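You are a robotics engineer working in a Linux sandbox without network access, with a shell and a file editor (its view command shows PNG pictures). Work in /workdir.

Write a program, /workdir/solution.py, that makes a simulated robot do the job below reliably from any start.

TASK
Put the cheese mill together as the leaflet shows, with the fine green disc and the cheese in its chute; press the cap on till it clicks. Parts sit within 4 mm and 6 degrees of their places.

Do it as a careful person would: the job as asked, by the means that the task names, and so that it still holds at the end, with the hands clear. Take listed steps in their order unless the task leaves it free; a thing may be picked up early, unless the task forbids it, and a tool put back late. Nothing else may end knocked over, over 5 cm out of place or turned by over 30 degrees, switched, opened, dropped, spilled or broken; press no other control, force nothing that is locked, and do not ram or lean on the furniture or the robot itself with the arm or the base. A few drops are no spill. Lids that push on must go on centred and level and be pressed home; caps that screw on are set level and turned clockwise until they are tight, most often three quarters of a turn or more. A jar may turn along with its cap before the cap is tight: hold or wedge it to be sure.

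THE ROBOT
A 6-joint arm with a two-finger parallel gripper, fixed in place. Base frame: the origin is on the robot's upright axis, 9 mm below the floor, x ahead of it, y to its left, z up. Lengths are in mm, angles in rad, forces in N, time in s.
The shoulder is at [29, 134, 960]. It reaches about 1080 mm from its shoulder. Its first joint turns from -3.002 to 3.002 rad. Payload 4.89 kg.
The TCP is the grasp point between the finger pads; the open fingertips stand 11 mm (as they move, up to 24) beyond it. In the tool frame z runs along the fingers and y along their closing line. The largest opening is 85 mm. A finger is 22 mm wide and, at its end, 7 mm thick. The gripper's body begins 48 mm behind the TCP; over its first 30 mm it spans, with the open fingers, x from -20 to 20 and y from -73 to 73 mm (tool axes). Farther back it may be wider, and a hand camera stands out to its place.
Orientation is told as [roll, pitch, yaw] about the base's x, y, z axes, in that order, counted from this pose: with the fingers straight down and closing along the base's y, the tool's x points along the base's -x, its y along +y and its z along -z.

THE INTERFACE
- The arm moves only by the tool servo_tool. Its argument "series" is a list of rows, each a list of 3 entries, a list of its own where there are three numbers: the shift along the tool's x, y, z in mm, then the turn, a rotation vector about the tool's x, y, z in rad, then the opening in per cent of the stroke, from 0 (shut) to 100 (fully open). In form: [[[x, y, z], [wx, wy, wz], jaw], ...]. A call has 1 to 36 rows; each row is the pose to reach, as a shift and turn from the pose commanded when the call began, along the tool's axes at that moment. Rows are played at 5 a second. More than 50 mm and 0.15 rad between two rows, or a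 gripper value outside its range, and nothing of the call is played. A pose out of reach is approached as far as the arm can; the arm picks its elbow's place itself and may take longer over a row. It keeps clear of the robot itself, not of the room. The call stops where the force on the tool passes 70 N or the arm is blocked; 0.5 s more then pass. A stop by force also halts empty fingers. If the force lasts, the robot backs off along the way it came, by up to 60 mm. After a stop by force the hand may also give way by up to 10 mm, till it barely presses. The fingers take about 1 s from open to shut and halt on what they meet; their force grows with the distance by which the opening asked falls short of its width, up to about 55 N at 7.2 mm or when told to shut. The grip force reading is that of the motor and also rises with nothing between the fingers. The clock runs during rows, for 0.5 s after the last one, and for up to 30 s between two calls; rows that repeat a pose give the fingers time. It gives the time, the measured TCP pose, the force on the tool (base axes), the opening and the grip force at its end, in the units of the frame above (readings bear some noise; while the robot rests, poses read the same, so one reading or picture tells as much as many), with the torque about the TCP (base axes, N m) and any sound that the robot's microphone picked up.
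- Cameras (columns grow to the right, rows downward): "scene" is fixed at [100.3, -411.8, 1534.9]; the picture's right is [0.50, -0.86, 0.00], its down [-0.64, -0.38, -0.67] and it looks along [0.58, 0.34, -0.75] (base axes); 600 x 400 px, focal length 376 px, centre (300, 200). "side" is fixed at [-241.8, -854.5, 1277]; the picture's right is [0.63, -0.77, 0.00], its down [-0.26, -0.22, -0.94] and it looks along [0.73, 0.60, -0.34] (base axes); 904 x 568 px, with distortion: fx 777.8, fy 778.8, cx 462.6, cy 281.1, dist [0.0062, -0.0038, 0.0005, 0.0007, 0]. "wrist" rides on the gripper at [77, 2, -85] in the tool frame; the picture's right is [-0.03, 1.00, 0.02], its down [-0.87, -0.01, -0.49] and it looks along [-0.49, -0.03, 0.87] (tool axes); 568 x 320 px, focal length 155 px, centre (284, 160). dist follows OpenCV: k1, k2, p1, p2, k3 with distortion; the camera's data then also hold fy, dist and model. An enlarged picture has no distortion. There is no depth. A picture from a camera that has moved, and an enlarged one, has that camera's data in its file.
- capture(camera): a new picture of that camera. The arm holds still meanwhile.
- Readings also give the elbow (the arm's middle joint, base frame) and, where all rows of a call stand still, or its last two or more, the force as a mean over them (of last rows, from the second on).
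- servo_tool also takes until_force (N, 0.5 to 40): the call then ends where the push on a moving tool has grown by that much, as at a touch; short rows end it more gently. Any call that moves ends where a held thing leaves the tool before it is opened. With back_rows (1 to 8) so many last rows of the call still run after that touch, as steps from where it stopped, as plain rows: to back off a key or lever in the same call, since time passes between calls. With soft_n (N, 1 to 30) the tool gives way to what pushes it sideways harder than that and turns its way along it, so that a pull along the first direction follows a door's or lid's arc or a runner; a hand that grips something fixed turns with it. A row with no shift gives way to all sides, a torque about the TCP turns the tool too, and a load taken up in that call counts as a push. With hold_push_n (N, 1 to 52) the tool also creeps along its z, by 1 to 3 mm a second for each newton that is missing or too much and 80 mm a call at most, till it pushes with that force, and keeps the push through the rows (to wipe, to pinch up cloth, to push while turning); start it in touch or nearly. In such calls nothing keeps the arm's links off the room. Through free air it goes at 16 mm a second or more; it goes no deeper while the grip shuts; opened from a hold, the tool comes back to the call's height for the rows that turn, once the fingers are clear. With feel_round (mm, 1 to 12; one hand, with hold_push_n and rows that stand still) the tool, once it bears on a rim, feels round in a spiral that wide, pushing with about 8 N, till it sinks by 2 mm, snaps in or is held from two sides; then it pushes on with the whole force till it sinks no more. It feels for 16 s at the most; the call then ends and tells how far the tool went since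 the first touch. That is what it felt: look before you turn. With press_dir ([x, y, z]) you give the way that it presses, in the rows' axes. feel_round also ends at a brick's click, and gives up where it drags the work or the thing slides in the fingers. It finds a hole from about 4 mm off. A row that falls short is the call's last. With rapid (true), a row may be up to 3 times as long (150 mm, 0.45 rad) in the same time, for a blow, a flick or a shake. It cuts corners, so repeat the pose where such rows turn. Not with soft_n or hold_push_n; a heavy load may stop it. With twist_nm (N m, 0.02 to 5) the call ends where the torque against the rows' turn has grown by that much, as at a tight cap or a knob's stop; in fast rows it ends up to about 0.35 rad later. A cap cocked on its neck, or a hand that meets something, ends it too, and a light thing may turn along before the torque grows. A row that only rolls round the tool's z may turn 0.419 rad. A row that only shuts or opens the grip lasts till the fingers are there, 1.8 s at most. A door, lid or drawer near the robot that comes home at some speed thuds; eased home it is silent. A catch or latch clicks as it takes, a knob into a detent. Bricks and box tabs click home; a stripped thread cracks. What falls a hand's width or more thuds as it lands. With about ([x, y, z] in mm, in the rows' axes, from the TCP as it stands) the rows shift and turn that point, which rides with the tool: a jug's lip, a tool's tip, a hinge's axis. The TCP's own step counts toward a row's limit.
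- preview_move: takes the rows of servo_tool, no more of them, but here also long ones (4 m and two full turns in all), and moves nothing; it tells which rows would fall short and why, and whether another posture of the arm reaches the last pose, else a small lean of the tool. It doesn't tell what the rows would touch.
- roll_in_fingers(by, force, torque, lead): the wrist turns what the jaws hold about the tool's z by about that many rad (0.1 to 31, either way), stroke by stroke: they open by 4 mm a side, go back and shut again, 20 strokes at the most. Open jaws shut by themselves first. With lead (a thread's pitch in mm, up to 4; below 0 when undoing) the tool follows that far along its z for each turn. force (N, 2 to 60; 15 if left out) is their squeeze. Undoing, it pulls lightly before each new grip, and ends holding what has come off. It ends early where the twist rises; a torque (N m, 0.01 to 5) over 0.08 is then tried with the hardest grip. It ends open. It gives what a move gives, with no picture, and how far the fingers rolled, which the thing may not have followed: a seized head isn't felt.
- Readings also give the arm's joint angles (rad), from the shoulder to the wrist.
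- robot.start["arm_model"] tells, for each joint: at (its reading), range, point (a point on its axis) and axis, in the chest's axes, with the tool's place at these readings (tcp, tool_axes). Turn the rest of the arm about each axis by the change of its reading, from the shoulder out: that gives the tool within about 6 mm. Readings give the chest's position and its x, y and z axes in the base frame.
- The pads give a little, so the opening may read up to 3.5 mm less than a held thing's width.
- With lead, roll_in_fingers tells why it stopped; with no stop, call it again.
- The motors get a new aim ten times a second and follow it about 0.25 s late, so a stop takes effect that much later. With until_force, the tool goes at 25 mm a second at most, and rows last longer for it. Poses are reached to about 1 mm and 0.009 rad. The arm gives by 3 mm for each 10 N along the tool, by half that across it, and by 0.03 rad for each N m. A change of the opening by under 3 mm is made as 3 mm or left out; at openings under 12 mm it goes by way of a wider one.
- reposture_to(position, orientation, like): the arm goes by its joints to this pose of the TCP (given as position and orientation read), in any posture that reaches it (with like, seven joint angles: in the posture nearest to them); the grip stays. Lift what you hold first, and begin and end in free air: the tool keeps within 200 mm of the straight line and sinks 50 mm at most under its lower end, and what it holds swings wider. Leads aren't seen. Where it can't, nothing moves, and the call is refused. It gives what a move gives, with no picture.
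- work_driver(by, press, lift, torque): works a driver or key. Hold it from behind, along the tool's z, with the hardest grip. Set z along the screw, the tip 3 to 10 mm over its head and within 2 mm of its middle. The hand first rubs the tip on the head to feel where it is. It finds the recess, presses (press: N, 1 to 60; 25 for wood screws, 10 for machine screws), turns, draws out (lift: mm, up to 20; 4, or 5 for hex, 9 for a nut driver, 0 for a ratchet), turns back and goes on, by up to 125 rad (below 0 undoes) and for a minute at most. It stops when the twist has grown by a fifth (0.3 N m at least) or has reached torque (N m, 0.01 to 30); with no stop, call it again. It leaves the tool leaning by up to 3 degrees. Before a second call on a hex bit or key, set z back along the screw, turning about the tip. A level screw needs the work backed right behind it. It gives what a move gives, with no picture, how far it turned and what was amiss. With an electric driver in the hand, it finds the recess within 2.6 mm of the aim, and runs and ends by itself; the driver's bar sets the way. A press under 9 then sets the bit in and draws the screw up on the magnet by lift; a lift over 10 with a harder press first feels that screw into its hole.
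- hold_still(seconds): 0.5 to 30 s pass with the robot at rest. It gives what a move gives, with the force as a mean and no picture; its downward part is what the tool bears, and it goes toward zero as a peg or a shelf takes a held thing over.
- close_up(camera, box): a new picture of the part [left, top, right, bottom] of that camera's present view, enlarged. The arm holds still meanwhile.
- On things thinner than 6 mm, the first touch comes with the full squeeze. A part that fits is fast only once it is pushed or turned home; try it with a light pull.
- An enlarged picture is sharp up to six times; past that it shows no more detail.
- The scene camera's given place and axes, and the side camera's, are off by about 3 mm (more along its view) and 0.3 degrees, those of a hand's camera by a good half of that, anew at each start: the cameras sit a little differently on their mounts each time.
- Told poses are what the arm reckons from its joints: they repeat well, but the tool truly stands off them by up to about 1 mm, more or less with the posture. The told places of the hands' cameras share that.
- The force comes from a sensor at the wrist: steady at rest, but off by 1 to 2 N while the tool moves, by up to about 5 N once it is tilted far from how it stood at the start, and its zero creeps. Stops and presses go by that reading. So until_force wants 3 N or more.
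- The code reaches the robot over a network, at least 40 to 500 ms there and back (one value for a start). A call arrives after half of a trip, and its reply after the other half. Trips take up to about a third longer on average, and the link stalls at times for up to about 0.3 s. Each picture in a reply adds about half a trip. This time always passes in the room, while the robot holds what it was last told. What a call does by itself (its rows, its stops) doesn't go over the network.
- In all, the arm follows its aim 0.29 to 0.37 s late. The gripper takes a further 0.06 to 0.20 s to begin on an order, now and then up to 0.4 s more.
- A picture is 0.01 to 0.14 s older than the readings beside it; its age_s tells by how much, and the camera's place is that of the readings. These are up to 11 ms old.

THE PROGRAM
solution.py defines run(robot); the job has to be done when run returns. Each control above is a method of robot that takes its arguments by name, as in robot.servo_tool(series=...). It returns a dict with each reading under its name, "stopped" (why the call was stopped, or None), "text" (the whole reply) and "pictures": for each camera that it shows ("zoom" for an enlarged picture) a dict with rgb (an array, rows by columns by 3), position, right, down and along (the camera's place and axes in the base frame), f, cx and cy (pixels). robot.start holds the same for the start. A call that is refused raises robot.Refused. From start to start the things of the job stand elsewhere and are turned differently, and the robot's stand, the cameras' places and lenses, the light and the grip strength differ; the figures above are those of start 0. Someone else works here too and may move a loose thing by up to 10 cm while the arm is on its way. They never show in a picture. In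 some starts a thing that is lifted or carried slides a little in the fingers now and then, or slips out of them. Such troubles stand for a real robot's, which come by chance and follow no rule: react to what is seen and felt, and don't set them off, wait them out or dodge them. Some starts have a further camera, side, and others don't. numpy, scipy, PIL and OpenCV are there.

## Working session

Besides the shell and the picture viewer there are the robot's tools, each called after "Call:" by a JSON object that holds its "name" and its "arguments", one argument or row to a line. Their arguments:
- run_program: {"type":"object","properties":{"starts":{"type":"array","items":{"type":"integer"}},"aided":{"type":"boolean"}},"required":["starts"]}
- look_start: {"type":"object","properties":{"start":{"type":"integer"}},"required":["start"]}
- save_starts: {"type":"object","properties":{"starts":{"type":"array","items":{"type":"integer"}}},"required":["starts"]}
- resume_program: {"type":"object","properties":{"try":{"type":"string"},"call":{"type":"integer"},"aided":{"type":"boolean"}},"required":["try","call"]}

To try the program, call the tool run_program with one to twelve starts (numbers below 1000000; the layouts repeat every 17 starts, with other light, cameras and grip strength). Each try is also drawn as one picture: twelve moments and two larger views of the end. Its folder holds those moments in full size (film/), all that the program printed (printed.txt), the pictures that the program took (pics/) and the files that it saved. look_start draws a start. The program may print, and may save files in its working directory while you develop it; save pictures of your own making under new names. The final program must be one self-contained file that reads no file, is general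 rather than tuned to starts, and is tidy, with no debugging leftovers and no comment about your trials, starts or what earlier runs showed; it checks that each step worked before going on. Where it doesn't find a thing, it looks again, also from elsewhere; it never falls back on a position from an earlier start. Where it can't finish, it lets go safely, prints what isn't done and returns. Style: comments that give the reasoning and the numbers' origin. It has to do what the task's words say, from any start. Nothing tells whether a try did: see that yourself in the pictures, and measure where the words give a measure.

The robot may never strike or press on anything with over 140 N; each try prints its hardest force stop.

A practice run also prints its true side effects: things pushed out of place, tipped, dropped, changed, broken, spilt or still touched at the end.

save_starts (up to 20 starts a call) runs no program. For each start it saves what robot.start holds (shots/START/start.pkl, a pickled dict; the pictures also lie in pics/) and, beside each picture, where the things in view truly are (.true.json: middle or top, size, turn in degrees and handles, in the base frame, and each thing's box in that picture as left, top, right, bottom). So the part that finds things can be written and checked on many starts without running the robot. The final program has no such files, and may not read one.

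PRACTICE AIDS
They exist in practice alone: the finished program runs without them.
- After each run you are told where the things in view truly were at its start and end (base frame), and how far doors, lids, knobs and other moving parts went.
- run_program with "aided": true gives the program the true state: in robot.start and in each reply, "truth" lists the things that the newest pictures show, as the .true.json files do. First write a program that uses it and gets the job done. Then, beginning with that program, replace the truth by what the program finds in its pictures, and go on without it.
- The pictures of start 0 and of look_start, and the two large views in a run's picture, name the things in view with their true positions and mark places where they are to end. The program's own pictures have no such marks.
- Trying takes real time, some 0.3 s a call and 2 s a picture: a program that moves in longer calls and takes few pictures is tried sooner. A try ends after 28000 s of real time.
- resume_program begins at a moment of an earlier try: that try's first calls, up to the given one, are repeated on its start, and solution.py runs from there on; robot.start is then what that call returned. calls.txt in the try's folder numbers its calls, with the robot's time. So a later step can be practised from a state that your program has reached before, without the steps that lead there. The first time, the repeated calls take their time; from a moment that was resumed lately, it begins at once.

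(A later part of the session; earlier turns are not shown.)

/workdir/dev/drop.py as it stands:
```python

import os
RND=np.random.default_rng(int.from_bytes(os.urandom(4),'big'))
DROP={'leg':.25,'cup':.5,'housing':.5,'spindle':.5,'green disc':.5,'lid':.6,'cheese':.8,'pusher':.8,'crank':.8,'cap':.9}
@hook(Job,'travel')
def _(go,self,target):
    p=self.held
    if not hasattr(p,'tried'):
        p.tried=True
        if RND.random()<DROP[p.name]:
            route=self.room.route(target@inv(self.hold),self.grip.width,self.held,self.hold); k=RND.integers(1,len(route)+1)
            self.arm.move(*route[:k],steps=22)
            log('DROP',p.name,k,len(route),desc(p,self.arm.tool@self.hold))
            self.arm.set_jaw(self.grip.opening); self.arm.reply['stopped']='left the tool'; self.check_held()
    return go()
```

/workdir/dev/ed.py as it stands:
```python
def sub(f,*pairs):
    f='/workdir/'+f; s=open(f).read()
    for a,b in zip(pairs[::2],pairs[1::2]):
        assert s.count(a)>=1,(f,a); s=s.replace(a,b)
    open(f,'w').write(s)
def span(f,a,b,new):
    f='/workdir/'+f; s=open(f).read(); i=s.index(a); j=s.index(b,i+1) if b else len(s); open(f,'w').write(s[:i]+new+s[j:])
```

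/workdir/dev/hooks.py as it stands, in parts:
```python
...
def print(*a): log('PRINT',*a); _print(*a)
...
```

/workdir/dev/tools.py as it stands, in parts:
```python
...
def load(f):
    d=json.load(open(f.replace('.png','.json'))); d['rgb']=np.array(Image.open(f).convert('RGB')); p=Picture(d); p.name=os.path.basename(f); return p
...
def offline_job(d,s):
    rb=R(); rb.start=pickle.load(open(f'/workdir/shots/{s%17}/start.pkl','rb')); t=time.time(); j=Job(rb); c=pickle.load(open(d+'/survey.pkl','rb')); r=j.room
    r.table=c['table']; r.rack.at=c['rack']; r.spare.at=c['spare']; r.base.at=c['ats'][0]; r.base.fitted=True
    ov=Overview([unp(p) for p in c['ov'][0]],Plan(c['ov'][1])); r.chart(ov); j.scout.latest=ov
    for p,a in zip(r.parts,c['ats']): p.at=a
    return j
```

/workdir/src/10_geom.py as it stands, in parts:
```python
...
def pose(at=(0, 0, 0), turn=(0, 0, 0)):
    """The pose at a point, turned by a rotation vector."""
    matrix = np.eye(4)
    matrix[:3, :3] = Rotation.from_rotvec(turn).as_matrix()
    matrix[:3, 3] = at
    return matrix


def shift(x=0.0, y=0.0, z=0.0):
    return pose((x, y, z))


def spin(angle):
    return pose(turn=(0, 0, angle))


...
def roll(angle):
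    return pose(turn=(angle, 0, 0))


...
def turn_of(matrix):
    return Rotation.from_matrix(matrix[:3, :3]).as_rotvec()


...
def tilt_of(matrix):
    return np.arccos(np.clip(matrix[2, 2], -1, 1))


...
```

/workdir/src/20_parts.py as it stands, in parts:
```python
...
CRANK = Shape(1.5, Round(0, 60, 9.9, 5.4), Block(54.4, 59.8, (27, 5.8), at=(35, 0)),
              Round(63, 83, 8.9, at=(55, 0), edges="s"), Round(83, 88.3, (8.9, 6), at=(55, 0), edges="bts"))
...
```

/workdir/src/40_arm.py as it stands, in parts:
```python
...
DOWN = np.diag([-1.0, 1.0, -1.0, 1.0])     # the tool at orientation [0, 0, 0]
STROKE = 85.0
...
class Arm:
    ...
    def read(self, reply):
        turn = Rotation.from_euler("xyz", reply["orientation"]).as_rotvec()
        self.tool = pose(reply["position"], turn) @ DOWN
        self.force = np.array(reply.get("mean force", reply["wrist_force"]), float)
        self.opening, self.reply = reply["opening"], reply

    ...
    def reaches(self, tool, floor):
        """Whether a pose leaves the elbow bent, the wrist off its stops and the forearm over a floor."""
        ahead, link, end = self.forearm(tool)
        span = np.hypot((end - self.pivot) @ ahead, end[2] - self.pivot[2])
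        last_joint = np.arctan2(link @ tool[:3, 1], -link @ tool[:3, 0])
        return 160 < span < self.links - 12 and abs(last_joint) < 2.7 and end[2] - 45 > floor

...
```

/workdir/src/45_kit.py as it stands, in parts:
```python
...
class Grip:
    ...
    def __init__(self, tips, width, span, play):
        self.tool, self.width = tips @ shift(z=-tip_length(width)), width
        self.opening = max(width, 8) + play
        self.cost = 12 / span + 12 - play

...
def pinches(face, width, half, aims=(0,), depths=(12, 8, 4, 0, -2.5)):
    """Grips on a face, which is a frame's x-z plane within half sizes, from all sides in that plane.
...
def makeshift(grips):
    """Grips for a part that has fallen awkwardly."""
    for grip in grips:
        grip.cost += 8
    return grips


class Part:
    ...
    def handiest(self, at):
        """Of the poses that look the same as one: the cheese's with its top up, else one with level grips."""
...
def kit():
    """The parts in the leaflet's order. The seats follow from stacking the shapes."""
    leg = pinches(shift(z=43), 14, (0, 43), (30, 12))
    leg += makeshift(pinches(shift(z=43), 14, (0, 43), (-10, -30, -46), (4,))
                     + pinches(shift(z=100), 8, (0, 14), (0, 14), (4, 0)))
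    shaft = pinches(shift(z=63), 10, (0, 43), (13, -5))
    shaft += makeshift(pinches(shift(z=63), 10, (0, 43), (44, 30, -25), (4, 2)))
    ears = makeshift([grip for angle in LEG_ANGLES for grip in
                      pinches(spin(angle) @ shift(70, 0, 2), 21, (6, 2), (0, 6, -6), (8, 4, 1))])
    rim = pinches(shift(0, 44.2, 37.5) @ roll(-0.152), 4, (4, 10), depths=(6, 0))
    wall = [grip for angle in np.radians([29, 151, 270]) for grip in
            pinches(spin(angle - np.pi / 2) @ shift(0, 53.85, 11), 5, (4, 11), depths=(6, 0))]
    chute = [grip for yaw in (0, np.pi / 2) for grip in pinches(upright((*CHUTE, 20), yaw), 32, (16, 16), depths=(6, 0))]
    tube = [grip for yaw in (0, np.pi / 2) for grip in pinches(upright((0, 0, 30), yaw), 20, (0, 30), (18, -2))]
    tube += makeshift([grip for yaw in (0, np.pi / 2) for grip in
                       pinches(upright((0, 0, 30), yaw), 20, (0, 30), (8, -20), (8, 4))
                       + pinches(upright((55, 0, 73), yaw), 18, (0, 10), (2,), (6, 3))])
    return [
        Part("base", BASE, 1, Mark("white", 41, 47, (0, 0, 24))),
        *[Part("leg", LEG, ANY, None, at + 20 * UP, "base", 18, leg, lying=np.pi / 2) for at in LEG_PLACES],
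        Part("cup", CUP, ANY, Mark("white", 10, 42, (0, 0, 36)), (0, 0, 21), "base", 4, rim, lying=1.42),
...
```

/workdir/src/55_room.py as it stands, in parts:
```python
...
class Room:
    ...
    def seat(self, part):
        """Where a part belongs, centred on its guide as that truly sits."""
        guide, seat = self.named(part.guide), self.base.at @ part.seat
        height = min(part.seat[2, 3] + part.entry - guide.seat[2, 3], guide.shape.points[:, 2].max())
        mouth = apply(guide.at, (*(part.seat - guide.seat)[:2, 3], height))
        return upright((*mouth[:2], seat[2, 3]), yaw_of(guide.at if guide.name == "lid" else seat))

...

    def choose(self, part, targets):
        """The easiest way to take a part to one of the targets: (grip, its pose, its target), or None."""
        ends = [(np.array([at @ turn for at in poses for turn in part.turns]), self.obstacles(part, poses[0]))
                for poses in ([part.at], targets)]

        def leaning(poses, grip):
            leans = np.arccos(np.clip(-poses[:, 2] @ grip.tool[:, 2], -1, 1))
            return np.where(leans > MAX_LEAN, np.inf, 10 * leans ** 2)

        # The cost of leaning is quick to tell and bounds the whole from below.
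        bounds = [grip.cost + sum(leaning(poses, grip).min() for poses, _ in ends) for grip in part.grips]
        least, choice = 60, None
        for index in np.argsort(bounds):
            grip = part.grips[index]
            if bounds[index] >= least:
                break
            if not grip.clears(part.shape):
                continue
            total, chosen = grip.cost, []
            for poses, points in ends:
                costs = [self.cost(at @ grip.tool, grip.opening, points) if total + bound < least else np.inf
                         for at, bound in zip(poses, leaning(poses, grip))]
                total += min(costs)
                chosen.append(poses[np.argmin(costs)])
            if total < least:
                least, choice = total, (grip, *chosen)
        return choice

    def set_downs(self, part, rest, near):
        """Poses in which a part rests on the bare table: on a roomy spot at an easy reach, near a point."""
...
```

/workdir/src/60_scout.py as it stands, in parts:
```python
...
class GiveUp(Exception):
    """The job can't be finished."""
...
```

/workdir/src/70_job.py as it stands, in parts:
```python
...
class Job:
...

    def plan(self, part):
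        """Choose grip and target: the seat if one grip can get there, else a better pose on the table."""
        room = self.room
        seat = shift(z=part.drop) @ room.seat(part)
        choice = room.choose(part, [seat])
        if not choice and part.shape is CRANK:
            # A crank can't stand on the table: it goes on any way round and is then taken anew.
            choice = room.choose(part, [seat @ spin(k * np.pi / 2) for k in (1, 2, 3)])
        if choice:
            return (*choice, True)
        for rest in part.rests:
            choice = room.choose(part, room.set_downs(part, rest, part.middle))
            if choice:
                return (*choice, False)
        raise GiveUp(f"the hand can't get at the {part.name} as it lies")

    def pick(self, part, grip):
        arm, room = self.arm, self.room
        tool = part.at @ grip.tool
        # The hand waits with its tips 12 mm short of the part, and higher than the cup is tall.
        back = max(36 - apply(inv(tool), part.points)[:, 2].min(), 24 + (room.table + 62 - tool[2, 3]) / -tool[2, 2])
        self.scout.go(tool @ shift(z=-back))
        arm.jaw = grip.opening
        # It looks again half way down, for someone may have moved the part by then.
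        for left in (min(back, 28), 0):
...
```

```bash
cd /workdir && cat > /tmp/e.py <<'E'
exec(open('/workdir/dev/ed.py').read())
sub('src/40_arm.py','abs(last_joint) < 2.7','abs(last_joint) < 2.85')
sub('src/70_job.py','for rest in part.rests:\n            choice','for rest in [*part.rests, pose(turn=turn_of(part.at))]:\n            choice')
E
python3 /tmp/e.py; cat > /tmp/a.py <<'E'
exec(open('/workdir/dev/tools.py').read())
d='runs/012_start11'; j=offline_job(d,11); r=j.room
c=pickle.load(open(sorted(glob.glob(d+'/case*.pkl'))[-1],'rb'))
for p,a,f in zip(r.parts,c['ats'],c['fitted']): p.at=a; p.fitted=f
def chain(p):
    for _ in range(4):
        t=time.time()
        try: g,a,b,seat=j.plan(p); print('  ',p.name,seat,round(g.cost),g.width,g.opening,[int(np.degrees(tilt_of(x@g.tool@DOWN))) for x in(a,b)],int(np.degrees(tilt_of(b))),'%.0f s'%(time.time()-t))
        except GiveUp as e: print('  ',e); return
        if seat: return
        p.at=p.handiest(b)
p=r.parts[c['index']]; chain(p)
for rest in (roll(np.pi),roll(np.pi/2)):
  j=offline_job(d,11); r=j.room; print('rest',tilt_of(rest))
  for p in r.parts[1:]:
    if p is not r.parts[1] and p is not r.parts[2]:
        p.at=p.handiest(r.set_downs(p,rest,p.middle)[1]); chain(p)
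    p.at=r.seat(p); p.fitted=True
E
python3 /tmp/a.py
```

```text
   lid False 10 21 33 [4, 4] 161 5 s
   lid False 9 21 33 [48, 60] 63 4 s
   lid True 1 32 44 [44, 22] 0 0 s
rest 3.141592653589793
   leg False 2 14 26 [45, 45] 89 4 s
   leg True 2 14 26 [33, 56] 0 0 s
   the hand can't get at the cup as it lies
   housing False 9 21 33 [56, 60] 63 3 s
   housing True 1 5 20 [35, 33] 0 0 s
   spindle False 1 10 22 [45, 41] 93 3 s
   spindle False 3 10 22 [7, 7] 93 1 s
   spindle False 3 10 22 [7, 7] 93 1 s
   spindle False 3 10 22 [7, 7] 93 1 s
   the hand can't get at the green disc as it lies
   lid False 9 21 33 [56, 60] 63 3 s
   lid True 1 32 44 [44, 22] 0 0 s
   cheese True 2 22 34 [0, 0] 0 0 s
   pusher False 1 23 35 [56, 41] 82 1 s
   pusher True 1 30 42 [37, 45] 0 0 s
   crank False 1 20 32 [56, 33] 89 1 s
   crank True 10 18 30 [33, 56] 0 0 s
   cap False 2 22 34 [45, 45] 89 2 s
   cap False 4 22 34 [11, 11] 89 2 s
   cap False 4 22 34 [11, 11] 89 2 s
   cap False 4 22 34 [11, 11] 89 2 s
rest 1.5707963267948963
   leg True 2 14 26 [44, 45] 0 0 s
   the hand can't get at the cup as it lies
   housing False 9 21 33 [22, 27] 40 2 s
   housing True 1 5 20 [22, 22] 0 0 s
   spindle True 1 10 22 [44, 45] 0 0 s
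   the hand can't get at the green disc as it lies
   lid False 0 32 44 [44, 45] 0 1 s
   lid True 1 32 44 [0, 0] 0 0 s
   cheese True 2 22 34 [0, 0] 0 0 s
   pusher True 1 30 42 [44, 45] 0 0 s
   crank True 10 18 30 [33, 56] 0 0 s
   cap True 2 22 34 [56, 33] 0 1 s
```

```bash
cd /workdir && cat > /tmp/e.py <<'E'
exec(open('/workdir/dev/ed.py').read())
span('src/70_job.py','    def plan(','    def pick(','''    def plan(self, part):
        """Choose grip and target: the seat if one grip can get there, else a better pose on the table."""
        room = self.room
        seat = shift(z=part.drop) @ room.seat(part)
        choice = room.choose(part, part.at, [seat])
        if not choice and part.shape is CRANK:
            # A crank can't stand on the table: it goes on any way round and is then taken anew.
            choice = room.choose(part, part.at, [seat @ spin(k * np.pi / 2) for k in (1, 2, 3)])
        if choice:
            return (*choice, True)
        for rest in [*part.rests, pose(turn=turn_of(part.at))]:
            targets = room.set_downs(part, rest, part.middle)
            choice = room.choose(part, part.at, targets)
            if choice:
                useful = [at for at in targets if room.choose(part, part.handiest(at), [seat])]
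                return (*(useful and room.choose(part, part.at, useful) or choice), False)
        raise GiveUp(f"the hand can't get at the {part.name} as it lies")

''')
sub('src/55_room.py','def choose(self, part, targets):','def choose(self, part, start, targets):','([part.at], targets)','([start], targets)','take a part to one of the targets: (grip, its pose, its target), or None','take a part from a pose to one of the targets: (grip, pose, target) or None')
sub('src/45_kit.py','''4, (4, 10), depths=(6, 0))
''','''4, (4, 10), depths=(6, 0))
    rim += makeshift(pinches(shift(0, 44.2, 37.5) @ roll(-0.152), 4, (4, 10), (8,), (6, 3))
                     + pinches(shift(z=5), 80, (0, 4), (0, -6), (4, 2)))
''','max(width, 8) + play','min(max(width, 8) + play, STROKE)')
sub('/workdir/dev/../../tmp/a.py'[9:],'r.set_downs(p,rest,p.middle)','r.set_downs(p,rest if tilt_of(rest)>2 else (p.rests+[rest])[1],p.middle)')
E
python3 /tmp/e.py; python3 /tmp/a.py;  dev/build.sh dev/hooks.py dev/drop.py
```

```text
   lid False 10 21 33 [4, 4] 161 5 s
   lid False 9 21 33 [48, 60] 63 5 s
   lid True 1 32 44 [44, 22] 0 0 s
rest 3.141592653589793
   leg False 2 14 26 [45, 45] 89 10 s
   leg True 2 14 26 [33, 56] 0 0 s
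   cup False 10 80 85.0 [45, 53] 81 5 s
   cup True 1 4 20 [59, 24] 0 0 s
   housing False 9 21 33 [56, 60] 63 4 s
   housing True 1 5 20 [35, 33] 0 0 s
   spindle False 1 10 22 [45, 41] 93 8 s
   spindle True 2 10 22 [37, 56] 0 0 s
   the hand can't get at the green disc as it lies
   lid False 9 21 33 [56, 60] 63 5 s
   lid True 1 32 44 [44, 22] 0 0 s
   cheese True 2 22 34 [0, 0] 0 0 s
   pusher False 1 23 35 [56, 41] 82 3 s
   pusher True 1 30 42 [37, 45] 0 0 s
   crank False 1 20 32 [45, 45] 89 2 s
   crank True 1 20 32 [44, 45] 0 0 s
   cap False 2 22 34 [45, 45] 89 8 s
   cap True 2 22 34 [56, 33] 0 1 s
rest 1.5707963267948963
   leg True 2 14 26 [44, 45] 0 0 s
   cup True 16 4 13 [36, 45] 0 1 s
   housing True 1 5 20 [22, 22] 0 0 s
   spindle True 2 10 22 [37, 56] 0 0 s
   the hand can't get at the green disc as it lies
   lid True 0 32 44 [17, 22] 0 0 s
   cheese True 2 22 34 [0, 0] 0 0 s
   pusher True 1 30 42 [37, 45] 0 0 s
   crank True 10 18 30 [33, 56] 0 0 s
   cap True 2 22 34 [56, 33] 0 1 s
```

Call:
{"name": "run_program", "arguments": {
  "starts": [4,10,12,13,15,16],
  "aided": true
}}

```text
start 4: the program ran to its end; ended at 540 s after 189 calls; force stops 0; side effects: none; picture: runs/013_start4/film.png
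truly, at the start (base frame, mm): cheese mill base middle [678.0, 17.0, 765.0], turned -139.0 degrees; mill leg middle [805.0, 328.0, 809.0], turned -145.0 degrees; mill leg middle [843.0, 299.0, 809.0], turned 176.0 degrees; mill leg middle [882.0, 271.0, 809.0], turned 84.0 degrees; catch cup middle [558.0, -89.0, 770.0], turned -133.0 degrees; mill housing middle [916.0, 101.0, 757.0], turned -107.0 degrees; mill spindle middle [921.0, 243.0, 806.0], turned 35.0 degrees; fine shredding disc middle [485.0, -181.0, 755.0], turned -102.0 degrees; mill lid middle [740.0, 182.0, 764.0], turned -129.0 degrees; cheese cube middle [675.0, -278.0, 757.0], turned -93.0 degrees; cheese pusher middle [830.0, -60.0, 764.0], turned -94.0 degrees; mill crank middle [989.0, 192.0, 811.0], turned -36.0 degrees; spindle cap middle [624.0, -130.0, 754.0], turned -6.0 degrees
truly, at the end (base frame, mm): cheese mill base middle [678.0, 17.0, 765.0], turned -139.0 degrees; mill leg middle [747.0, -34.0, 834.0], turned -174.0 degrees; mill leg middle [843.0, 299.0, 809.0], turned 176.0 degrees; mill leg middle [882.0, 271.0, 809.0], turned 84.0 degrees; catch cup middle [558.0, -89.0, 770.0], turned -133.0 degrees; mill housing middle [916.0, 101.0, 757.0], turned -107.0 degrees; mill spindle middle [921.0, 243.0, 806.0], turned 35.0 degrees; fine shredding disc middle [485.0, -181.0, 755.0], turned -102.0 degrees; mill lid middle [740.0, 182.0, 764.0], turned -129.0 degrees; cheese cube middle [675.0, -278.0, 757.0], turned -93.0 degrees; cheese pusher middle [830.0, -60.0, 764.0], turned -94.0 degrees; mill crank middle [989.0, 192.0, 811.0], turned -36.0 degrees; spindle cap middle [624.0, -130.0, 754.0], turned -6.0 degrees; parts block middle [885.0, 269.0, 772.0], turned -36.0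 degrees; cheese mill leaflet middle [1040.0, -151.0, 869.0], turned -106.0 degrees
Trying again: the leg is not in the fingers.
Not finished: the leg was not found again. Not fitted: leg, leg, leg, cup, housing, spindle, green disc, lid, cheese, pusher, crank, cap.

start 10: the program ran to its end; ended at 3041 s after 1080 calls; force stops 0; side effects: none; picture: runs/013_start10/film.png
truly, at the start (base frame, mm): cheese mill base middle [585.0, -119.0, 757.0], turned -131.0 degrees; mill leg middle [684.0, 187.0, 802.0], turned 38.0 degrees; mill leg middle [726.0, 164.0, 802.0], turned 127.0 degrees; mill leg middle [767.0, 140.0, 802.0], turned -95.0 degrees; catch cup middle [441.0, -191.0, 763.0], turned -122.0 degrees; mill housing middle [376.0, -301.0, 749.0], turned -124.0 degrees; mill spindle middle [809.0, 116.0, 798.0], turned 60.0 degrees; fine shredding disc middle [645.0, 85.0, 747.0], turned -146.0 degrees; mill lid middle [775.0, -45.0, 756.0], turned -145.0 degrees; cheese cube middle [618.0, -423.0, 749.0], turned -97.0 degrees; cheese pusher middle [722.0, -182.0, 756.0], turned 138.0 degrees; mill crank middle [883.0, 73.0, 803.0], turned -30.0 degrees; spindle cap middle [515.0, -250.0, 747.0], turned -78.0 degrees; coarse shredding disc middle [638.0, -335.0, 747.0], turned -106.0 degrees; parts block middle [771.0, 138.0, 764.0], turned -30.0 degrees
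truly, at the end (base frame, mm): cheese mill base middle [586.0, -120.0, 757.0], turned -132.0 degrees; mill leg middle [638.0, -166.0, 818.0], turned 11.0 degrees; mill leg middle [598.0, -50.0, 818.0], turned 99.0 degrees; mill leg middle [518.0, -139.0, 818.0], turned -123.0 degrees; catch cup middle [587.0, -120.0, 783.0], turned -100.0 degrees; mill housing middle [595.0, -128.0, 854.0], turned -132.0 degrees; mill spindle middle [586.0, -120.0, 893.0], turned 34.0 degrees; fine shredding disc middle [586.0, -121.0, 868.0], turned -175.0 degrees; mill lid middle [595.0, -129.0, 883.0], turned -132.0 degrees; cheese cube middle [560.0, -98.0, 872.0], turned -5.0 degrees; cheese pusher middle [707.0, -203.0, 756.0], turned 121.0 degrees; mill crank middle [883.0, 73.0, 803.0], turned -30.0 degrees; spindle cap middle [515.0, -250.0, 747.0], turned -78.0 degrees; idler roller middle [252.0, -479.0, 770.0], turned 135.0 degrees; drive roller middle [204.0, -443.0, 770.0], turned 135.0 degrees; scraper strip middle [284.0, -520.0, 761.0], turned -135.0 degrees
Trying again: the cup is not in the fingers.
Trying again: the lid is not in the fingers.
Trying again: the lid was put down to be taken anew.
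Trying again: the cheese is not in the fingers.
Trying again: the pusher is not where it was.
Not finished: the pusher was not found again. Not fitted: pusher, crank, cap.

start 12: the program ran to its end; ended at 1433 s after 516 calls; force stops 1, the hardest at 72 N; side effects: none; picture: runs/013_start12/film.png
truly, at the start (base frame, mm): cheese mill base middle [489.0, -378.0, 764.0], turned -140.0 degrees; mill leg middle [706.0, -93.0, 809.0], turned 56.0 degrees; mill leg middle [733.0, -133.0, 809.0], turned -170.0 degrees; mill leg middle [759.0, -174.0, 809.0], turned 21.0 degrees; catch cup middle [325.0, -392.0, 770.0], turned -158.0 degrees; mill housing middle [639.0, -236.0, 756.0], turned -162.0 degrees; mill spindle middle [786.0, -214.0, 805.0], turned 95.0 degrees; fine shredding disc middle [227.0, -479.0, 754.0], turned -155.0 degrees; mill lid middle [752.0, -358.0, 763.0], turned -133.0 degrees; cheese cube middle [395.0, -472.0, 756.0], turned -23.0 degrees; cheese pusher middle [607.0, -467.0, 763.0], turned -47.0 degrees; mill crank middle [832.0, -285.0, 810.0], turned -57.0 degrees; spindle cap middle [271.0, -564.0, 754.0], turned -53.0 degrees
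truly, at the end (base frame, mm): cheese mill base middle [489.0, -378.0, 764.0], turned -140.0 degrees; mill leg middle [534.0, -431.0, 825.0], turned 30.0 degrees; mill leg middle [510.0, -311.0, 825.0], turned 166.0 degrees; mill leg middle [420.0, -388.0, 825.0], turned -21.0 degrees; catch cup middle [325.0, -392.0, 770.0], turned -158.0 degrees; mill housing middle [639.0, -236.0, 756.0], turned -162.0 degrees; mill spindle middle [786.0, -214.0, 805.0], turned 95.0 degrees; fine shredding disc middle [227.0, -479.0, 754.0], turned -155.0 degrees; mill lid middle [752.0, -358.0, 763.0], turned -133.0 degrees; cheese cube middle [395.0, -472.0, 756.0], turned -23.0 degrees; cheese pusher middle [607.0, -467.0, 763.0], turned -47.0 degrees; mill crank middle [832.0, -285.0, 810.0], turned -57.0 degrees; spindle cap middle [271.0, -564.0, 754.0], turned -53.0 degrees; parts block middle [762.0, -177.0, 771.0], turned -57.0 degrees
Trying again: the leg is not in the fingers.
Not finished: the hand was stopped on its way. Not fitted: cup, housing, spindle, green disc, lid, cheese, pusher, crank, cap.

start 13: the program ran to its end; ended at 3132 s after 1086 calls; force stops 0; side effects: cm pusher on the floor; picture: runs/013_start13/film.png
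truly, at the start (base frame, mm): cheese mill base middle [545.0, -108.0, 754.0], turned -138.0 degrees; mill leg middle [778.0, 172.0, 799.0], turned -31.0 degrees; mill leg middle [803.0, 131.0, 799.0], turned 77.0 degrees; mill leg middle [828.0, 90.0, 799.0], turned 120.0 degrees; catch cup middle [379.0, -202.0, 760.0], turned -136.0 degrees; mill housing middle [779.0, -56.0, 746.0], turned -121.0 degrees; mill spindle middle [853.0, 49.0, 795.0], turned -129.0 degrees; fine shredding disc middle [309.0, -304.0, 744.0], turned 30.0 degrees; mill lid middle [660.0, 58.0, 753.0], turned -126.0 degrees; cheese cube middle [482.0, -487.0, 746.0], turned 169.0 degrees; cheese pusher middle [467.0, -266.0, 753.0], turned 145.0 degrees; mill crank middle [897.0, -23.0, 800.0], turned -59.0 degrees; spindle cap middle [401.0, -407.0, 744.0], turned 26.0 degrees; coarse shredding disc middle [526.0, -379.0, 744.0], turned -148.0 degrees; cheese mill leaflet middle [780.0, -351.0, 861.0], turned -131.0 degrees; parts block middle [830.0, 87.0, 761.0], turned -59.0 degrees
truly, at the end (base frame, mm): cheese mill base middle [545.0, -108.0, 754.0], turned -138.0 degrees; mill leg middle [592.0, -159.0, 815.0], turned -140.0 degrees; mill leg middle [564.0, -40.0, 815.0], turned 94.0 degrees; mill leg middle [476.0, -120.0, 815.0], turned 95.0 degrees; catch cup middle [545.0, -108.0, 780.0], turned -110.0 degrees; mill housing middle [554.0, -117.0, 851.0], turned -137.0 degrees; mill spindle middle [546.0, -109.0, 890.0], turned -153.0 degrees; fine shredding disc middle [546.0, -109.0, 865.0], turned 74.0 degrees; mill lid middle [553.0, -117.0, 880.0], turned -137.0 degrees; cheese cube middle [524.0, -83.0, 869.0], turned -137.0 degrees; cheese pusher middle [576.0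, -635.0, 9.0], turned -103.0 degrees; mill crank middle [897.0, -24.0, 800.0], turned -59.0 degrees; spindle cap middle [401.0, -407.0, 744.0], turned 26.0 degrees; idler roller middle [250.0, -474.0, 766.0], turned 87.0 degrees; scraper strip middle [241.0, -523.0, 757.0], turned 177.0 degrees; scraper strip middle [240.0, -563.0, 757.0], turned 177.0 degrees
Trying again: the leg is not in the fingers.
Trying again: the cup is not in the fingers.
Trying again: the spindle is not in the fingers.
Trying again: the green disc is not in the fingers.
Trying again: the lid is not in the fingers.
Trying again: the cheese is not in the fingers.
Trying again: the pusher is not in the fingers.
Not finished: the pusher was not found again. Not fitted: pusher, crank, cap.

start 15: the program ran to its end; ended at 775 s after 329 calls; force stops 0; side effects: none; picture: runs/013_start15/film.png
truly, at the start (base frame, mm): cheese mill base middle [607.0, -168.0, 751.0], turned -136.0 degrees; mill leg middle [750.0, 123.0, 796.0], turned -63.0 degrees; mill leg middle [789.0, 94.0, 796.0], turned 172.0 degrees; mill leg middle [827.0, 66.0, 796.0], turned 111.0 degrees; catch cup middle [428.0, -184.0, 756.0], turned -117.0 degrees; mill housing middle [649.0, 90.0, 743.0], turned -36.0 degrees; mill spindle middle [865.0, 37.0, 792.0], turned -146.0 degrees; fine shredding disc middle [343.0, -323.0, 741.0], turned -53.0 degrees; mill lid middle [782.0, -52.0, 750.0], turned 61.0 degrees; cheese cube middle [517.0, -265.0, 743.0], turned 40.0 degrees; cheese pusher middle [557.0, -478.0, 750.0], turned 108.0 degrees; mill crank middle [933.0, -14.0, 797.0], turned -37.0 degrees; spindle cap middle [436.0, -348.0, 741.0], turned -120.0 degrees; idler roller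 middle [211.0, -531.0, 763.0], turned 131.0 degrees; scraper strip middle [240.0, -573.0, 754.0], turned -139.0 degrees; drive roller middle [166.0, -492.0, 763.0], turned 131.0 degrees
truly, at the end (base frame, mm): cheese mill base middle [606.0, -168.0, 751.0], turned -136.0 degrees; mill leg middle [655.0, -219.0, 812.0], turned -87.0 degrees; mill leg middle [623.0, -100.0, 812.0], turned 146.0 degrees; mill leg middle [538.0, -183.0, 812.0], turned 93.0 degrees; catch cup middle [606.0, -168.0, 776.0], turned -106.0 degrees; mill housing middle [615.0, -177.0, 848.0], turned -136.0 degrees; mill spindle middle [616.0, -174.0, 787.0], turned -138.0 degrees; fine shredding disc middle [343.0, -323.0, 741.0], turned -53.0 degrees; mill lid middle [782.0, -52.0, 750.0], turned 61.0 degrees; cheese cube middle [517.0, -265.0, 743.0], turned 40.0 degrees; cheese pusher middle [557.0, -478.0, 750.0], turned 108.0 degrees; mill crank middle [933.0, -15.0, 797.0], turned -37.0 degrees; spindle cap middle [436.0, -348.0, 741.0], turned -120.0 degrees; coarse shredding disc middle [604.0, -386.0, 741.0], turned -100.0 degrees; cheese mill leaflet middle [805.0, -460.0, 863.0], turned -117.0 degrees; parts block middle [830.0, 63.0, 758.0], turned -37.0 degrees
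Trying again: the housing is not where it was.
Trying again: the spindle is not in the fingers.
Not finished: the hand can't get at the spindle as it lies. Not fitted: spindle, green disc, lid, cheese, pusher, crank, cap.

start 16: the program ran to its end; ended at 1744 s after 590 calls; force stops 0; side effects: cm fine on the floor; picture: runs/013_start16/film.png
truly, at the start (base frame, mm): cheese mill base middle [641.0, -138.0, 752.0], turned -114.0 degrees; mill leg middle [827.0, 194.0, 797.0], turned -8.0 degrees; mill leg middle [851.0, 153.0, 797.0], turned -1.0 degrees; mill leg middle [875.0, 111.0, 797.0], turned 58.0 degrees; catch cup middle [438.0, -92.0, 757.0], turned -130.0 degrees; mill housing middle [673.0, 122.0, 744.0], turned -138.0 degrees; mill spindle middle [899.0, 70.0, 793.0], turned -85.0 degrees; fine shredding disc middle [355.0, -217.0, 742.0], turned -153.0 degrees; mill lid middle [799.0, 25.0, 751.0], turned -121.0 degrees; cheese cube middle [479.0, -254.0, 744.0], turned -28.0 degrees; cheese pusher middle [546.0, 21.0, 751.0], turned -33.0 degrees; mill crank middle [942.0, -4.0, 798.0], turned -60.0 degrees; spindle cap middle [432.0, -332.0, 742.0], turned -101.0 degrees; idler roller middle [220.0, -447.0, 767.0], turned 146.0 degrees; scraper strip middle [261.0, -483.0, 757.0], turned -124.0 degrees; drive roller middle [161.0, -419.0, 767.0], turned 146.0 degrees
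truly, at the end (base frame, mm): cheese mill base middle [641.0, -138.0, 752.0], turned -114.0 degrees; mill leg middle [704.0, -166.0, 813.0], turned -73.0 degrees; mill leg middle [630.0, -68.0, 813.0], turned 5.0 degrees; mill leg middle [583.0, -177.0, 813.0], turned 34.0 degrees; catch cup middle [641.0, -138.0, 777.0], turned -123.0 degrees; mill housing middle [652.0, -142.0, 849.0], turned -114.0 degrees; mill spindle middle [641.0, -138.0, 888.0], turned -108.0 degrees; fine shredding disc middle [-130.0, -439.0, 2.0], turned -111.0 degrees; mill lid middle [799.0, 25.0, 751.0], turned -121.0 degrees; cheese cube middle [479.0, -254.0, 744.0], turned -28.0 degrees; cheese pusher middle [546.0, 21.0, 751.0], turned -33.0 degrees; mill crank middle [942.0, -4.0, 798.0], turned -60.0 degrees; spindle cap middle [432.0, -332.0, 742.0], turned -101.0 degrees; scraper strip middle [297.0, -507.0, 757.0], turned -124.0 degrees; scraper strip middle [261.0, -483.0, 757.0], turned -124.0 degrees; dough roller base middle [131.0, -681.0, 794.0], turned -131.0 degrees
Trying again: the leg is not in the fingers.
Trying again: the green disc is not in the fingers.
Not finished: the green disc was not found again. Not fitted: green disc, lid, cheese, pusher, crank, cap.
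```

```bash
cd /workdir; ls; wc -l src/*; cat dev/build.sh
```

```text
__pycache__
dev
mont.py
pics
runs
shots
show.py
solution.py
src
start0
  282 src/10_geom.py
   40 src/20_parts.py
  155 src/30_fit.py
  107 src/32_search.py
  151 src/35_spot.py
  140 src/40_arm.py
  127 src/45_kit.py
   33 src/50_eyes.py
  174 src/55_room.py
  243 src/60_scout.py
  297 src/70_job.py
 1749 total
#!/bin/bash
cd /workdir; cat src/*.py "$@" > solution.py; python3 -m py_compile solution.py
```

```bash
cd /workdir; cat src/70_job.py
```

```text
# ----------------------------------------------------------------------------------------------
# The job
# ----------------------------------------------------------------------------------------------

# Where a part is tried next when it bears on a rim: rings about as far apart as the fits are loose.
PECKS = [np.zeros(3)] + [radius * heading(2.4 * k) for radius, count in ((0.9, 5), (1.8, 8)) for k in range(count)]


class Job:
    def __init__(self, robot):
        self.robot, self.arm = robot, Arm(robot)
        self.eyes, self.room = Eyes(robot, self.arm), Room(self.arm)
        self.scout = Scout(robot, self.arm, self.eyes, self.room)
        self.held = self.grip = self.hold = self.lost = None

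    def lose(self, part, why):
        self.lost = self.arm.tool @ self.hold if self.held else part.at
        self.held, part.at, part.fitted = None, None, False
        raise Setback(f"the {part.name} {why}")

    def carry(self, *goals, **options):
        """Move with the held part, and make sure that it is still there."""
        done = self.arm.move(*goals, **options)
        self.check_held()
        return done

    def check_held(self):
        # The pads give by up to 3.5 mm; empty fingers go on to the opening asked.
        empty = self.arm.opening < max(self.grip.width - 3.5, self.arm.jaw + 0.15)
        if empty or "left the tool" in (self.arm.reply["stopped"] or ""):
            self.robot.hold_still(seconds=3)
            self.arm.set_jaw(self.grip.opening)
            lost = self.arm.tool @ self.hold
            self.withdraw()
            self.hold = inv(self.arm.tool) @ lost
            self.lose(self.held, "is not in the fingers")

    def withdraw(self):
        back = self.arm.tool @ shift(z=-30)
        self.arm.move(back, shift(z=30) @ back @ shift(z=-20), steps=(8, 20))

    def plan(self, part):
        """Choose grip and target: the seat if one grip can get there, else a better pose on the table."""
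        room = self.room
        seat = shift(z=part.drop) @ room.seat(part)
        choice = room.choose(part, part.at, [seat])
        if not choice and part.shape is CRANK:
            # A crank can't stand on the table: it goes on any way round and is then taken anew.
            choice = room.choose(part, part.at, [seat @ spin(k * np.pi / 2) for k in (1, 2, 3)])
        if choice:
            return (*choice, True)
        for rest in [*part.rests, pose(turn=turn_of(part.at))]:
            targets = room.set_downs(part, rest, part.middle)
            choice = room.choose(part, part.at, targets)
            if choice:
                useful = [at for at in targets if room.choose(part, part.handiest(at), [seat])]
                return (*(useful and room.choose(part, part.at, useful) or choice), False)
        raise GiveUp(f"the hand can't get at the {part.name} as it lies")

    def pick(self, part, grip):
        arm, room = self.arm, self.room
        tool = part.at @ grip.tool
        # The hand waits with its tips 12 mm short of the part, and higher than the cup is tall.
        back = max(36 - apply(inv(tool), part.points)[:, 2].min(), 24 + (room.table + 62 - tool[2, 3]) / -tool[2, 2])
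        self.scout.go(tool @ shift(z=-back))
        arm.jaw = grip.opening
        # It looks again half way down, for someone may have moved the part by then.
        for left in (min(back, 28), 0):
            fit = self.scout.fit(part, part.at, [self.eyes.snap(part.points, 10)], STANDING)
            if fit.score < STILL_THERE:
                self.withdraw()
                self.lose(part, "is not where it was")
            if length(turn_of(inv(part.at) @ fit.at)) > 1:
                part.at = fit.at
                self.withdraw()
                raise Setback(f"the {part.name} is turned otherwise than it seemed")
            part.at, tool = fit.at, fit.at @ grip.tool
            arm.move(tool @ shift(z=-left - 5), tool @ shift(z=-left), steps=(4, 4 if left else 1.5), until_force=6)
            if arm.reply["stopped"] and length(arm.tool[:3, 3] - tool[:3, 3]) > 3:
                self.withdraw()
                self.lose(part, "could not be reached: the hand met something")
        if arm.reply["stopped"]:
            arm.move(shift(z=1) @ arm.tool)
        else:
            arm.settle(tool, (0, 0, 15))
        self.held, self.grip, self.hold = part, grip, inv(arm.tool) @ part.at
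        self.shut(part, grip)
        self.check_held()
        if not self.carry(shift(z=35) @ arm.tool, steps=[5], until_force=12):
            self.let_go()
            self.lose(part, "is caught on something")

    def shut(self, part, grip):
        """Grip fully, but the cheese with under 7 N: the force grows by 7.6 N for each mm asked."""
        if part.shape is not CHEESE:
            self.arm.set_jaw(0)
            return
        asked = grip.width - 0.7
        for _ in range(4):
            self.arm.set_jaw(asked)
            if self.arm.reply["finger_force"] > 3:
                return
            # The fingers make no change under 3 mm, so they open before they shut further.
            self.arm.set_jaw(asked + 4)
            asked -= 0.4
        self.arm.set_jaw(asked)

    def let_go(self):
        arm = self.arm
        if arm.force[2] > 4:
            arm.move(shift(z=0.3 * (arm.force[2] - 2)) @ arm.tool)      # the arm gives 0.3 mm per N
        self.held.at = arm.tool @ self.hold
        self.held = None
        arm.set_jaw(self.grip.opening)
        self.withdraw()

    def measure_hold(self):
        """See how the part sits in the fingers. Between the pads it can slide and swing."""
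        part = self.held
        picture = self.eyes.snap(apply(self.arm.tool @ self.hold, part.shape.points), 10)
        at, pads = picture.tool @ self.hold, picture.tool @ shift(z=14)
        firm = Fit(part.shape, at, [picture], (0.6, 0.6, 0.2, 0.01, 0.01, 0.02), pads)
        guesses = np.array([pads @ pose((x, 0, z), (0, swing, 0)) @ inv(pads) @ at for x, z, swing in
                            grid(ticks(-8, 8, 1), ticks(-6, 14, 1), ticks(-0.3, 0.3, 0.025)).reshape(-1, 3)])
        guess = guesses[Search(part.shape, pads[:3, 3], [picture], [], 0).rate(guesses, 0.7).argmax()]
        slid = max((Fit(part.shape, start, [picture], (3, 0.6, 3, 0.015, 0.08, 0.05), pads, widths=WIDE)
                    for start in (at, guess)), key=lambda fit: fit.score)
        # One picture tells little about the distance, so a slide is believed only if it fits clearly better.
        fit = slid if slid.score > firm.score + 0.05 else firm
        self.hold = inv(picture.tool) @ fit.at
        return fit.score > STILL_THERE

    def measure_mill(self):
        """See where the parts fitted so far stand now, from the very pose in which the next goes on."""
        room = self.room
        fitted = [part for part in room.parts if part.fitted]
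        mill = joined([(part.shape, inv(room.base.at) @ part.at) for part in fitted])
        for span in (0, 120):
            picture = self.eyes.snap(apply(room.base.at, mill.points), 5 + span)
            screens = [(self.held.shape, picture.tool @ self.hold)] if self.held else []
            guess = room.base.at
            if span:
                search = Search(mill, guess[:3, 3], [picture], screens, room.table)
                guess = search.level(guess, guess[:3, 3], span, 3, ticks(-0.5, 0.5, 0.05))[0]
            fit = Fit(mill, guess, [picture], (3, 3, 0.2, 0, 0, 0.03), screens=screens, widths=WIDE[1:])
            if fit.score > STILL_THERE:
                moved = fit.at @ inv(room.base.at)
                for part in fitted:
                    part.at = moved @ part.at
                return True
        return False

    def travel(self, target):
        if not self.carry(*self.room.route(target @ inv(self.hold), self.grip.width, self.held, self.hold), steps=22):
            raise Setback(f"the {self.held.name} met something on its way")

    def insert(self, part, turn):
        """Lower the held part onto its seat; false if it bears on something above that."""
        arm, room = self.arm, self.room

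        def over(height, aside=np.zeros(3)):
            return shift(*aside + height * UP) @ room.seat(part) @ turn

        def height():
            return (arm.tool @ self.hold)[2, 3] - room.seat(part)[2, 3]

        def sink():
            # A stop comes 0.3 s late, so it goes at 5 mm/s where it is likely to touch.
            now, end = height(), part.drop or -3
            legs = [(z, step) for z, step in ((part.entry - 5, 1), (end + 16, 3), (end, 1)) if end <= z < now]
            legs = [leg for leg in legs if leg[0] <= legs[0][0]]
            self.carry(*[shift(z=z - now) @ arm.tool for z, _ in legs], steps=[step for _, step in legs], until_force=5)
            return height() < part.drop + (5 if part.shape is CAP else 2)

        for _ in range(4):
            if length((arm.tool @ self.hold - over(part.entry + 15))[:3, 3]) > 8:
                self.travel(over(part.entry + 15))
            if not (self.measure_hold() and self.measure_mill()):
                return False
            if apart(arm.tool @ self.hold, over(0)) < 8:
                break
        self.carry(over(part.entry + 12) @ inv(self.hold))
        start = part.entry + 3
        for aside in PECKS:
            self.carry(over(start, aside) @ inv(self.hold), steps=[5])
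            arm.settle(over(start, aside) @ inv(self.hold), self.hold[:3, 3])
            if sink():
                return True
            if part.shape in (LEG, SPINDLE):
                # These have only 0.4 mm of play, less than the arm's steps; their holes don't give way.
                arm.play([np.eye(4)] * 2, hold_push_n=8, feel_round=3, press_dir=(-arm.tool[2, :3]).tolist())
                self.check_held()
                if height() < 2 or sink():
                    return True
                break
            start = height() + 3
            self.carry(shift(z=3) @ arm.tool)
        self.carry(shift(z=part.entry + 15 - height()) @ arm.tool, steps=[4], until_force=15)
        return False

    def set_down(self, target):
        self.travel(shift(z=20) @ target)
        self.measure_hold()
        self.carry(*[shift(z=z) @ target @ inv(self.hold) for z in (18, 6, -5)], steps=(4, 4, 1), until_force=4)
        self.let_go()

    def put_aside(self):
        """Put the held part on the table, turned as nearly as it can rest to how it is held."""
        at = self.arm.tool @ self.hold
        rest = max((rest @ turn for rest in self.held.rests for turn in self.held.turns), key=lambda rest: rest[2, :3] @ at[2, :3])
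        points = self.room.points(self.held)
        self.set_down(min(self.room.set_downs(self.held, rest, at[:3, 3]),
                          key=lambda target: min(self.room.cost(target @ inv(self.hold), self.grip.opening, points), 99)
                          + length(turn_of(inv(at) @ target))))

    def press_cap(self, cap):
        """Press the cap with the shut fingertips till it clicks; push fits take up to 49 N."""
        arm, room = self.arm, self.room
        top = apply(cap.at, (0, 0, 17)) + tip_length(0) * UP
        points = room.points(cap, room.named("spindle"))
        tool = min((upright(top, yaw) @ DOWN for yaw in np.arange(12) * np.pi / 6), key=lambda t: room.cost(t, 0, points))
        self.scout.go(shift(z=40) @ tool)
        arm.set_jaw(0)
        arm.move(shift(z=5) @ tool, steps=[4], until_force=6)
        arm.settle(shift(z=5) @ tool, (0, 0, tip_length(0)))
        arm.move(shift(z=-15) @ arm.tool, steps=[1], until_force=5)
        clicked = arm.clicked()
        for force in (20, 35, 52):
            if not clicked:
                arm.play([np.eye(4)] * 10, hold_push_n=force)
                clicked = arm.clicked()
        self.withdraw()
        return clicked

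    def check_seat(self, part):
        """Look from two sides whether a part sits on its seat."""
        lean = 0.05 if part.shape is CHEESE else 0.3      # the cheese shows only down the chute
        seat = self.room.seat(part)
        points = np.vstack([part.points, apply(seat, part.shape.points)])
        pictures = [picture for side in (-0.8, 0.8) for picture in self.scout.look(points, 15, 270, side, lean)]
        part.fitted = True
        fit = self.scout.fit(part, seat, pictures, (2, 2, 2, 0.03, 0.03, 0.06))
        if fit.score < STILL_THERE or not self.room.seated(part, fit.at):
            self.lose(part, "does not sit on its seat")
        part.at = fit.at

    def fit_once(self, part, before):
        if part.at is None:
            self.scout.review()
            if not self.scout.find_again(part, self.lost, before):
                raise GiveUp(f"the {part.name} was not found again")
            part.fitted = self.room.seated(part, part.at)
            if part.fitted:
                return
        grip, part.at, target, seating = self.plan(part)
        turn = spin(yaw_of(inv(self.room.seat(part)) @ target))
        self.pick(part, grip)
        self.measure_hold()
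        if not seating:
            self.set_down(target)
            self.lose(part, "was put down to be taken anew")
        if not self.insert(part, turn):
            self.put_aside()
            self.lose(part, "would not go on")
        self.let_go()
        self.check_seat(part)

    def fit(self, part):
        self.scout.review()
        before = self.scout.latest
        for _ in range(8):
            try:
                if self.held:
                    self.put_aside()
                return self.fit_once(part, before)
            except Setback as setback:
                print(f"Trying again: {setback}.")
        raise GiveUp(f"the {part.name} could not be fitted")

    def assemble(self):
        self.scout.survey()
        for part in self.room.parts[1:]:
            self.fit(part)
        cap = self.room.named("cap")
        if not (self.press_cap(cap) or self.press_cap(cap)):
            raise GiveUp("no click was heard from the cap")
        self.check_seat(cap)


def run(robot):
    job = Job(robot)
    try:
        job.assemble()
        print("The cheese mill is put together.")
    except (GiveUp, Setback, robot.Refused) as reason:
        missing = ", ".join(part.name for part in job.room.parts if not part.fitted)
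        print(f"Not finished: {reason}. Not fitted: {missing or 'nothing'}.")
```

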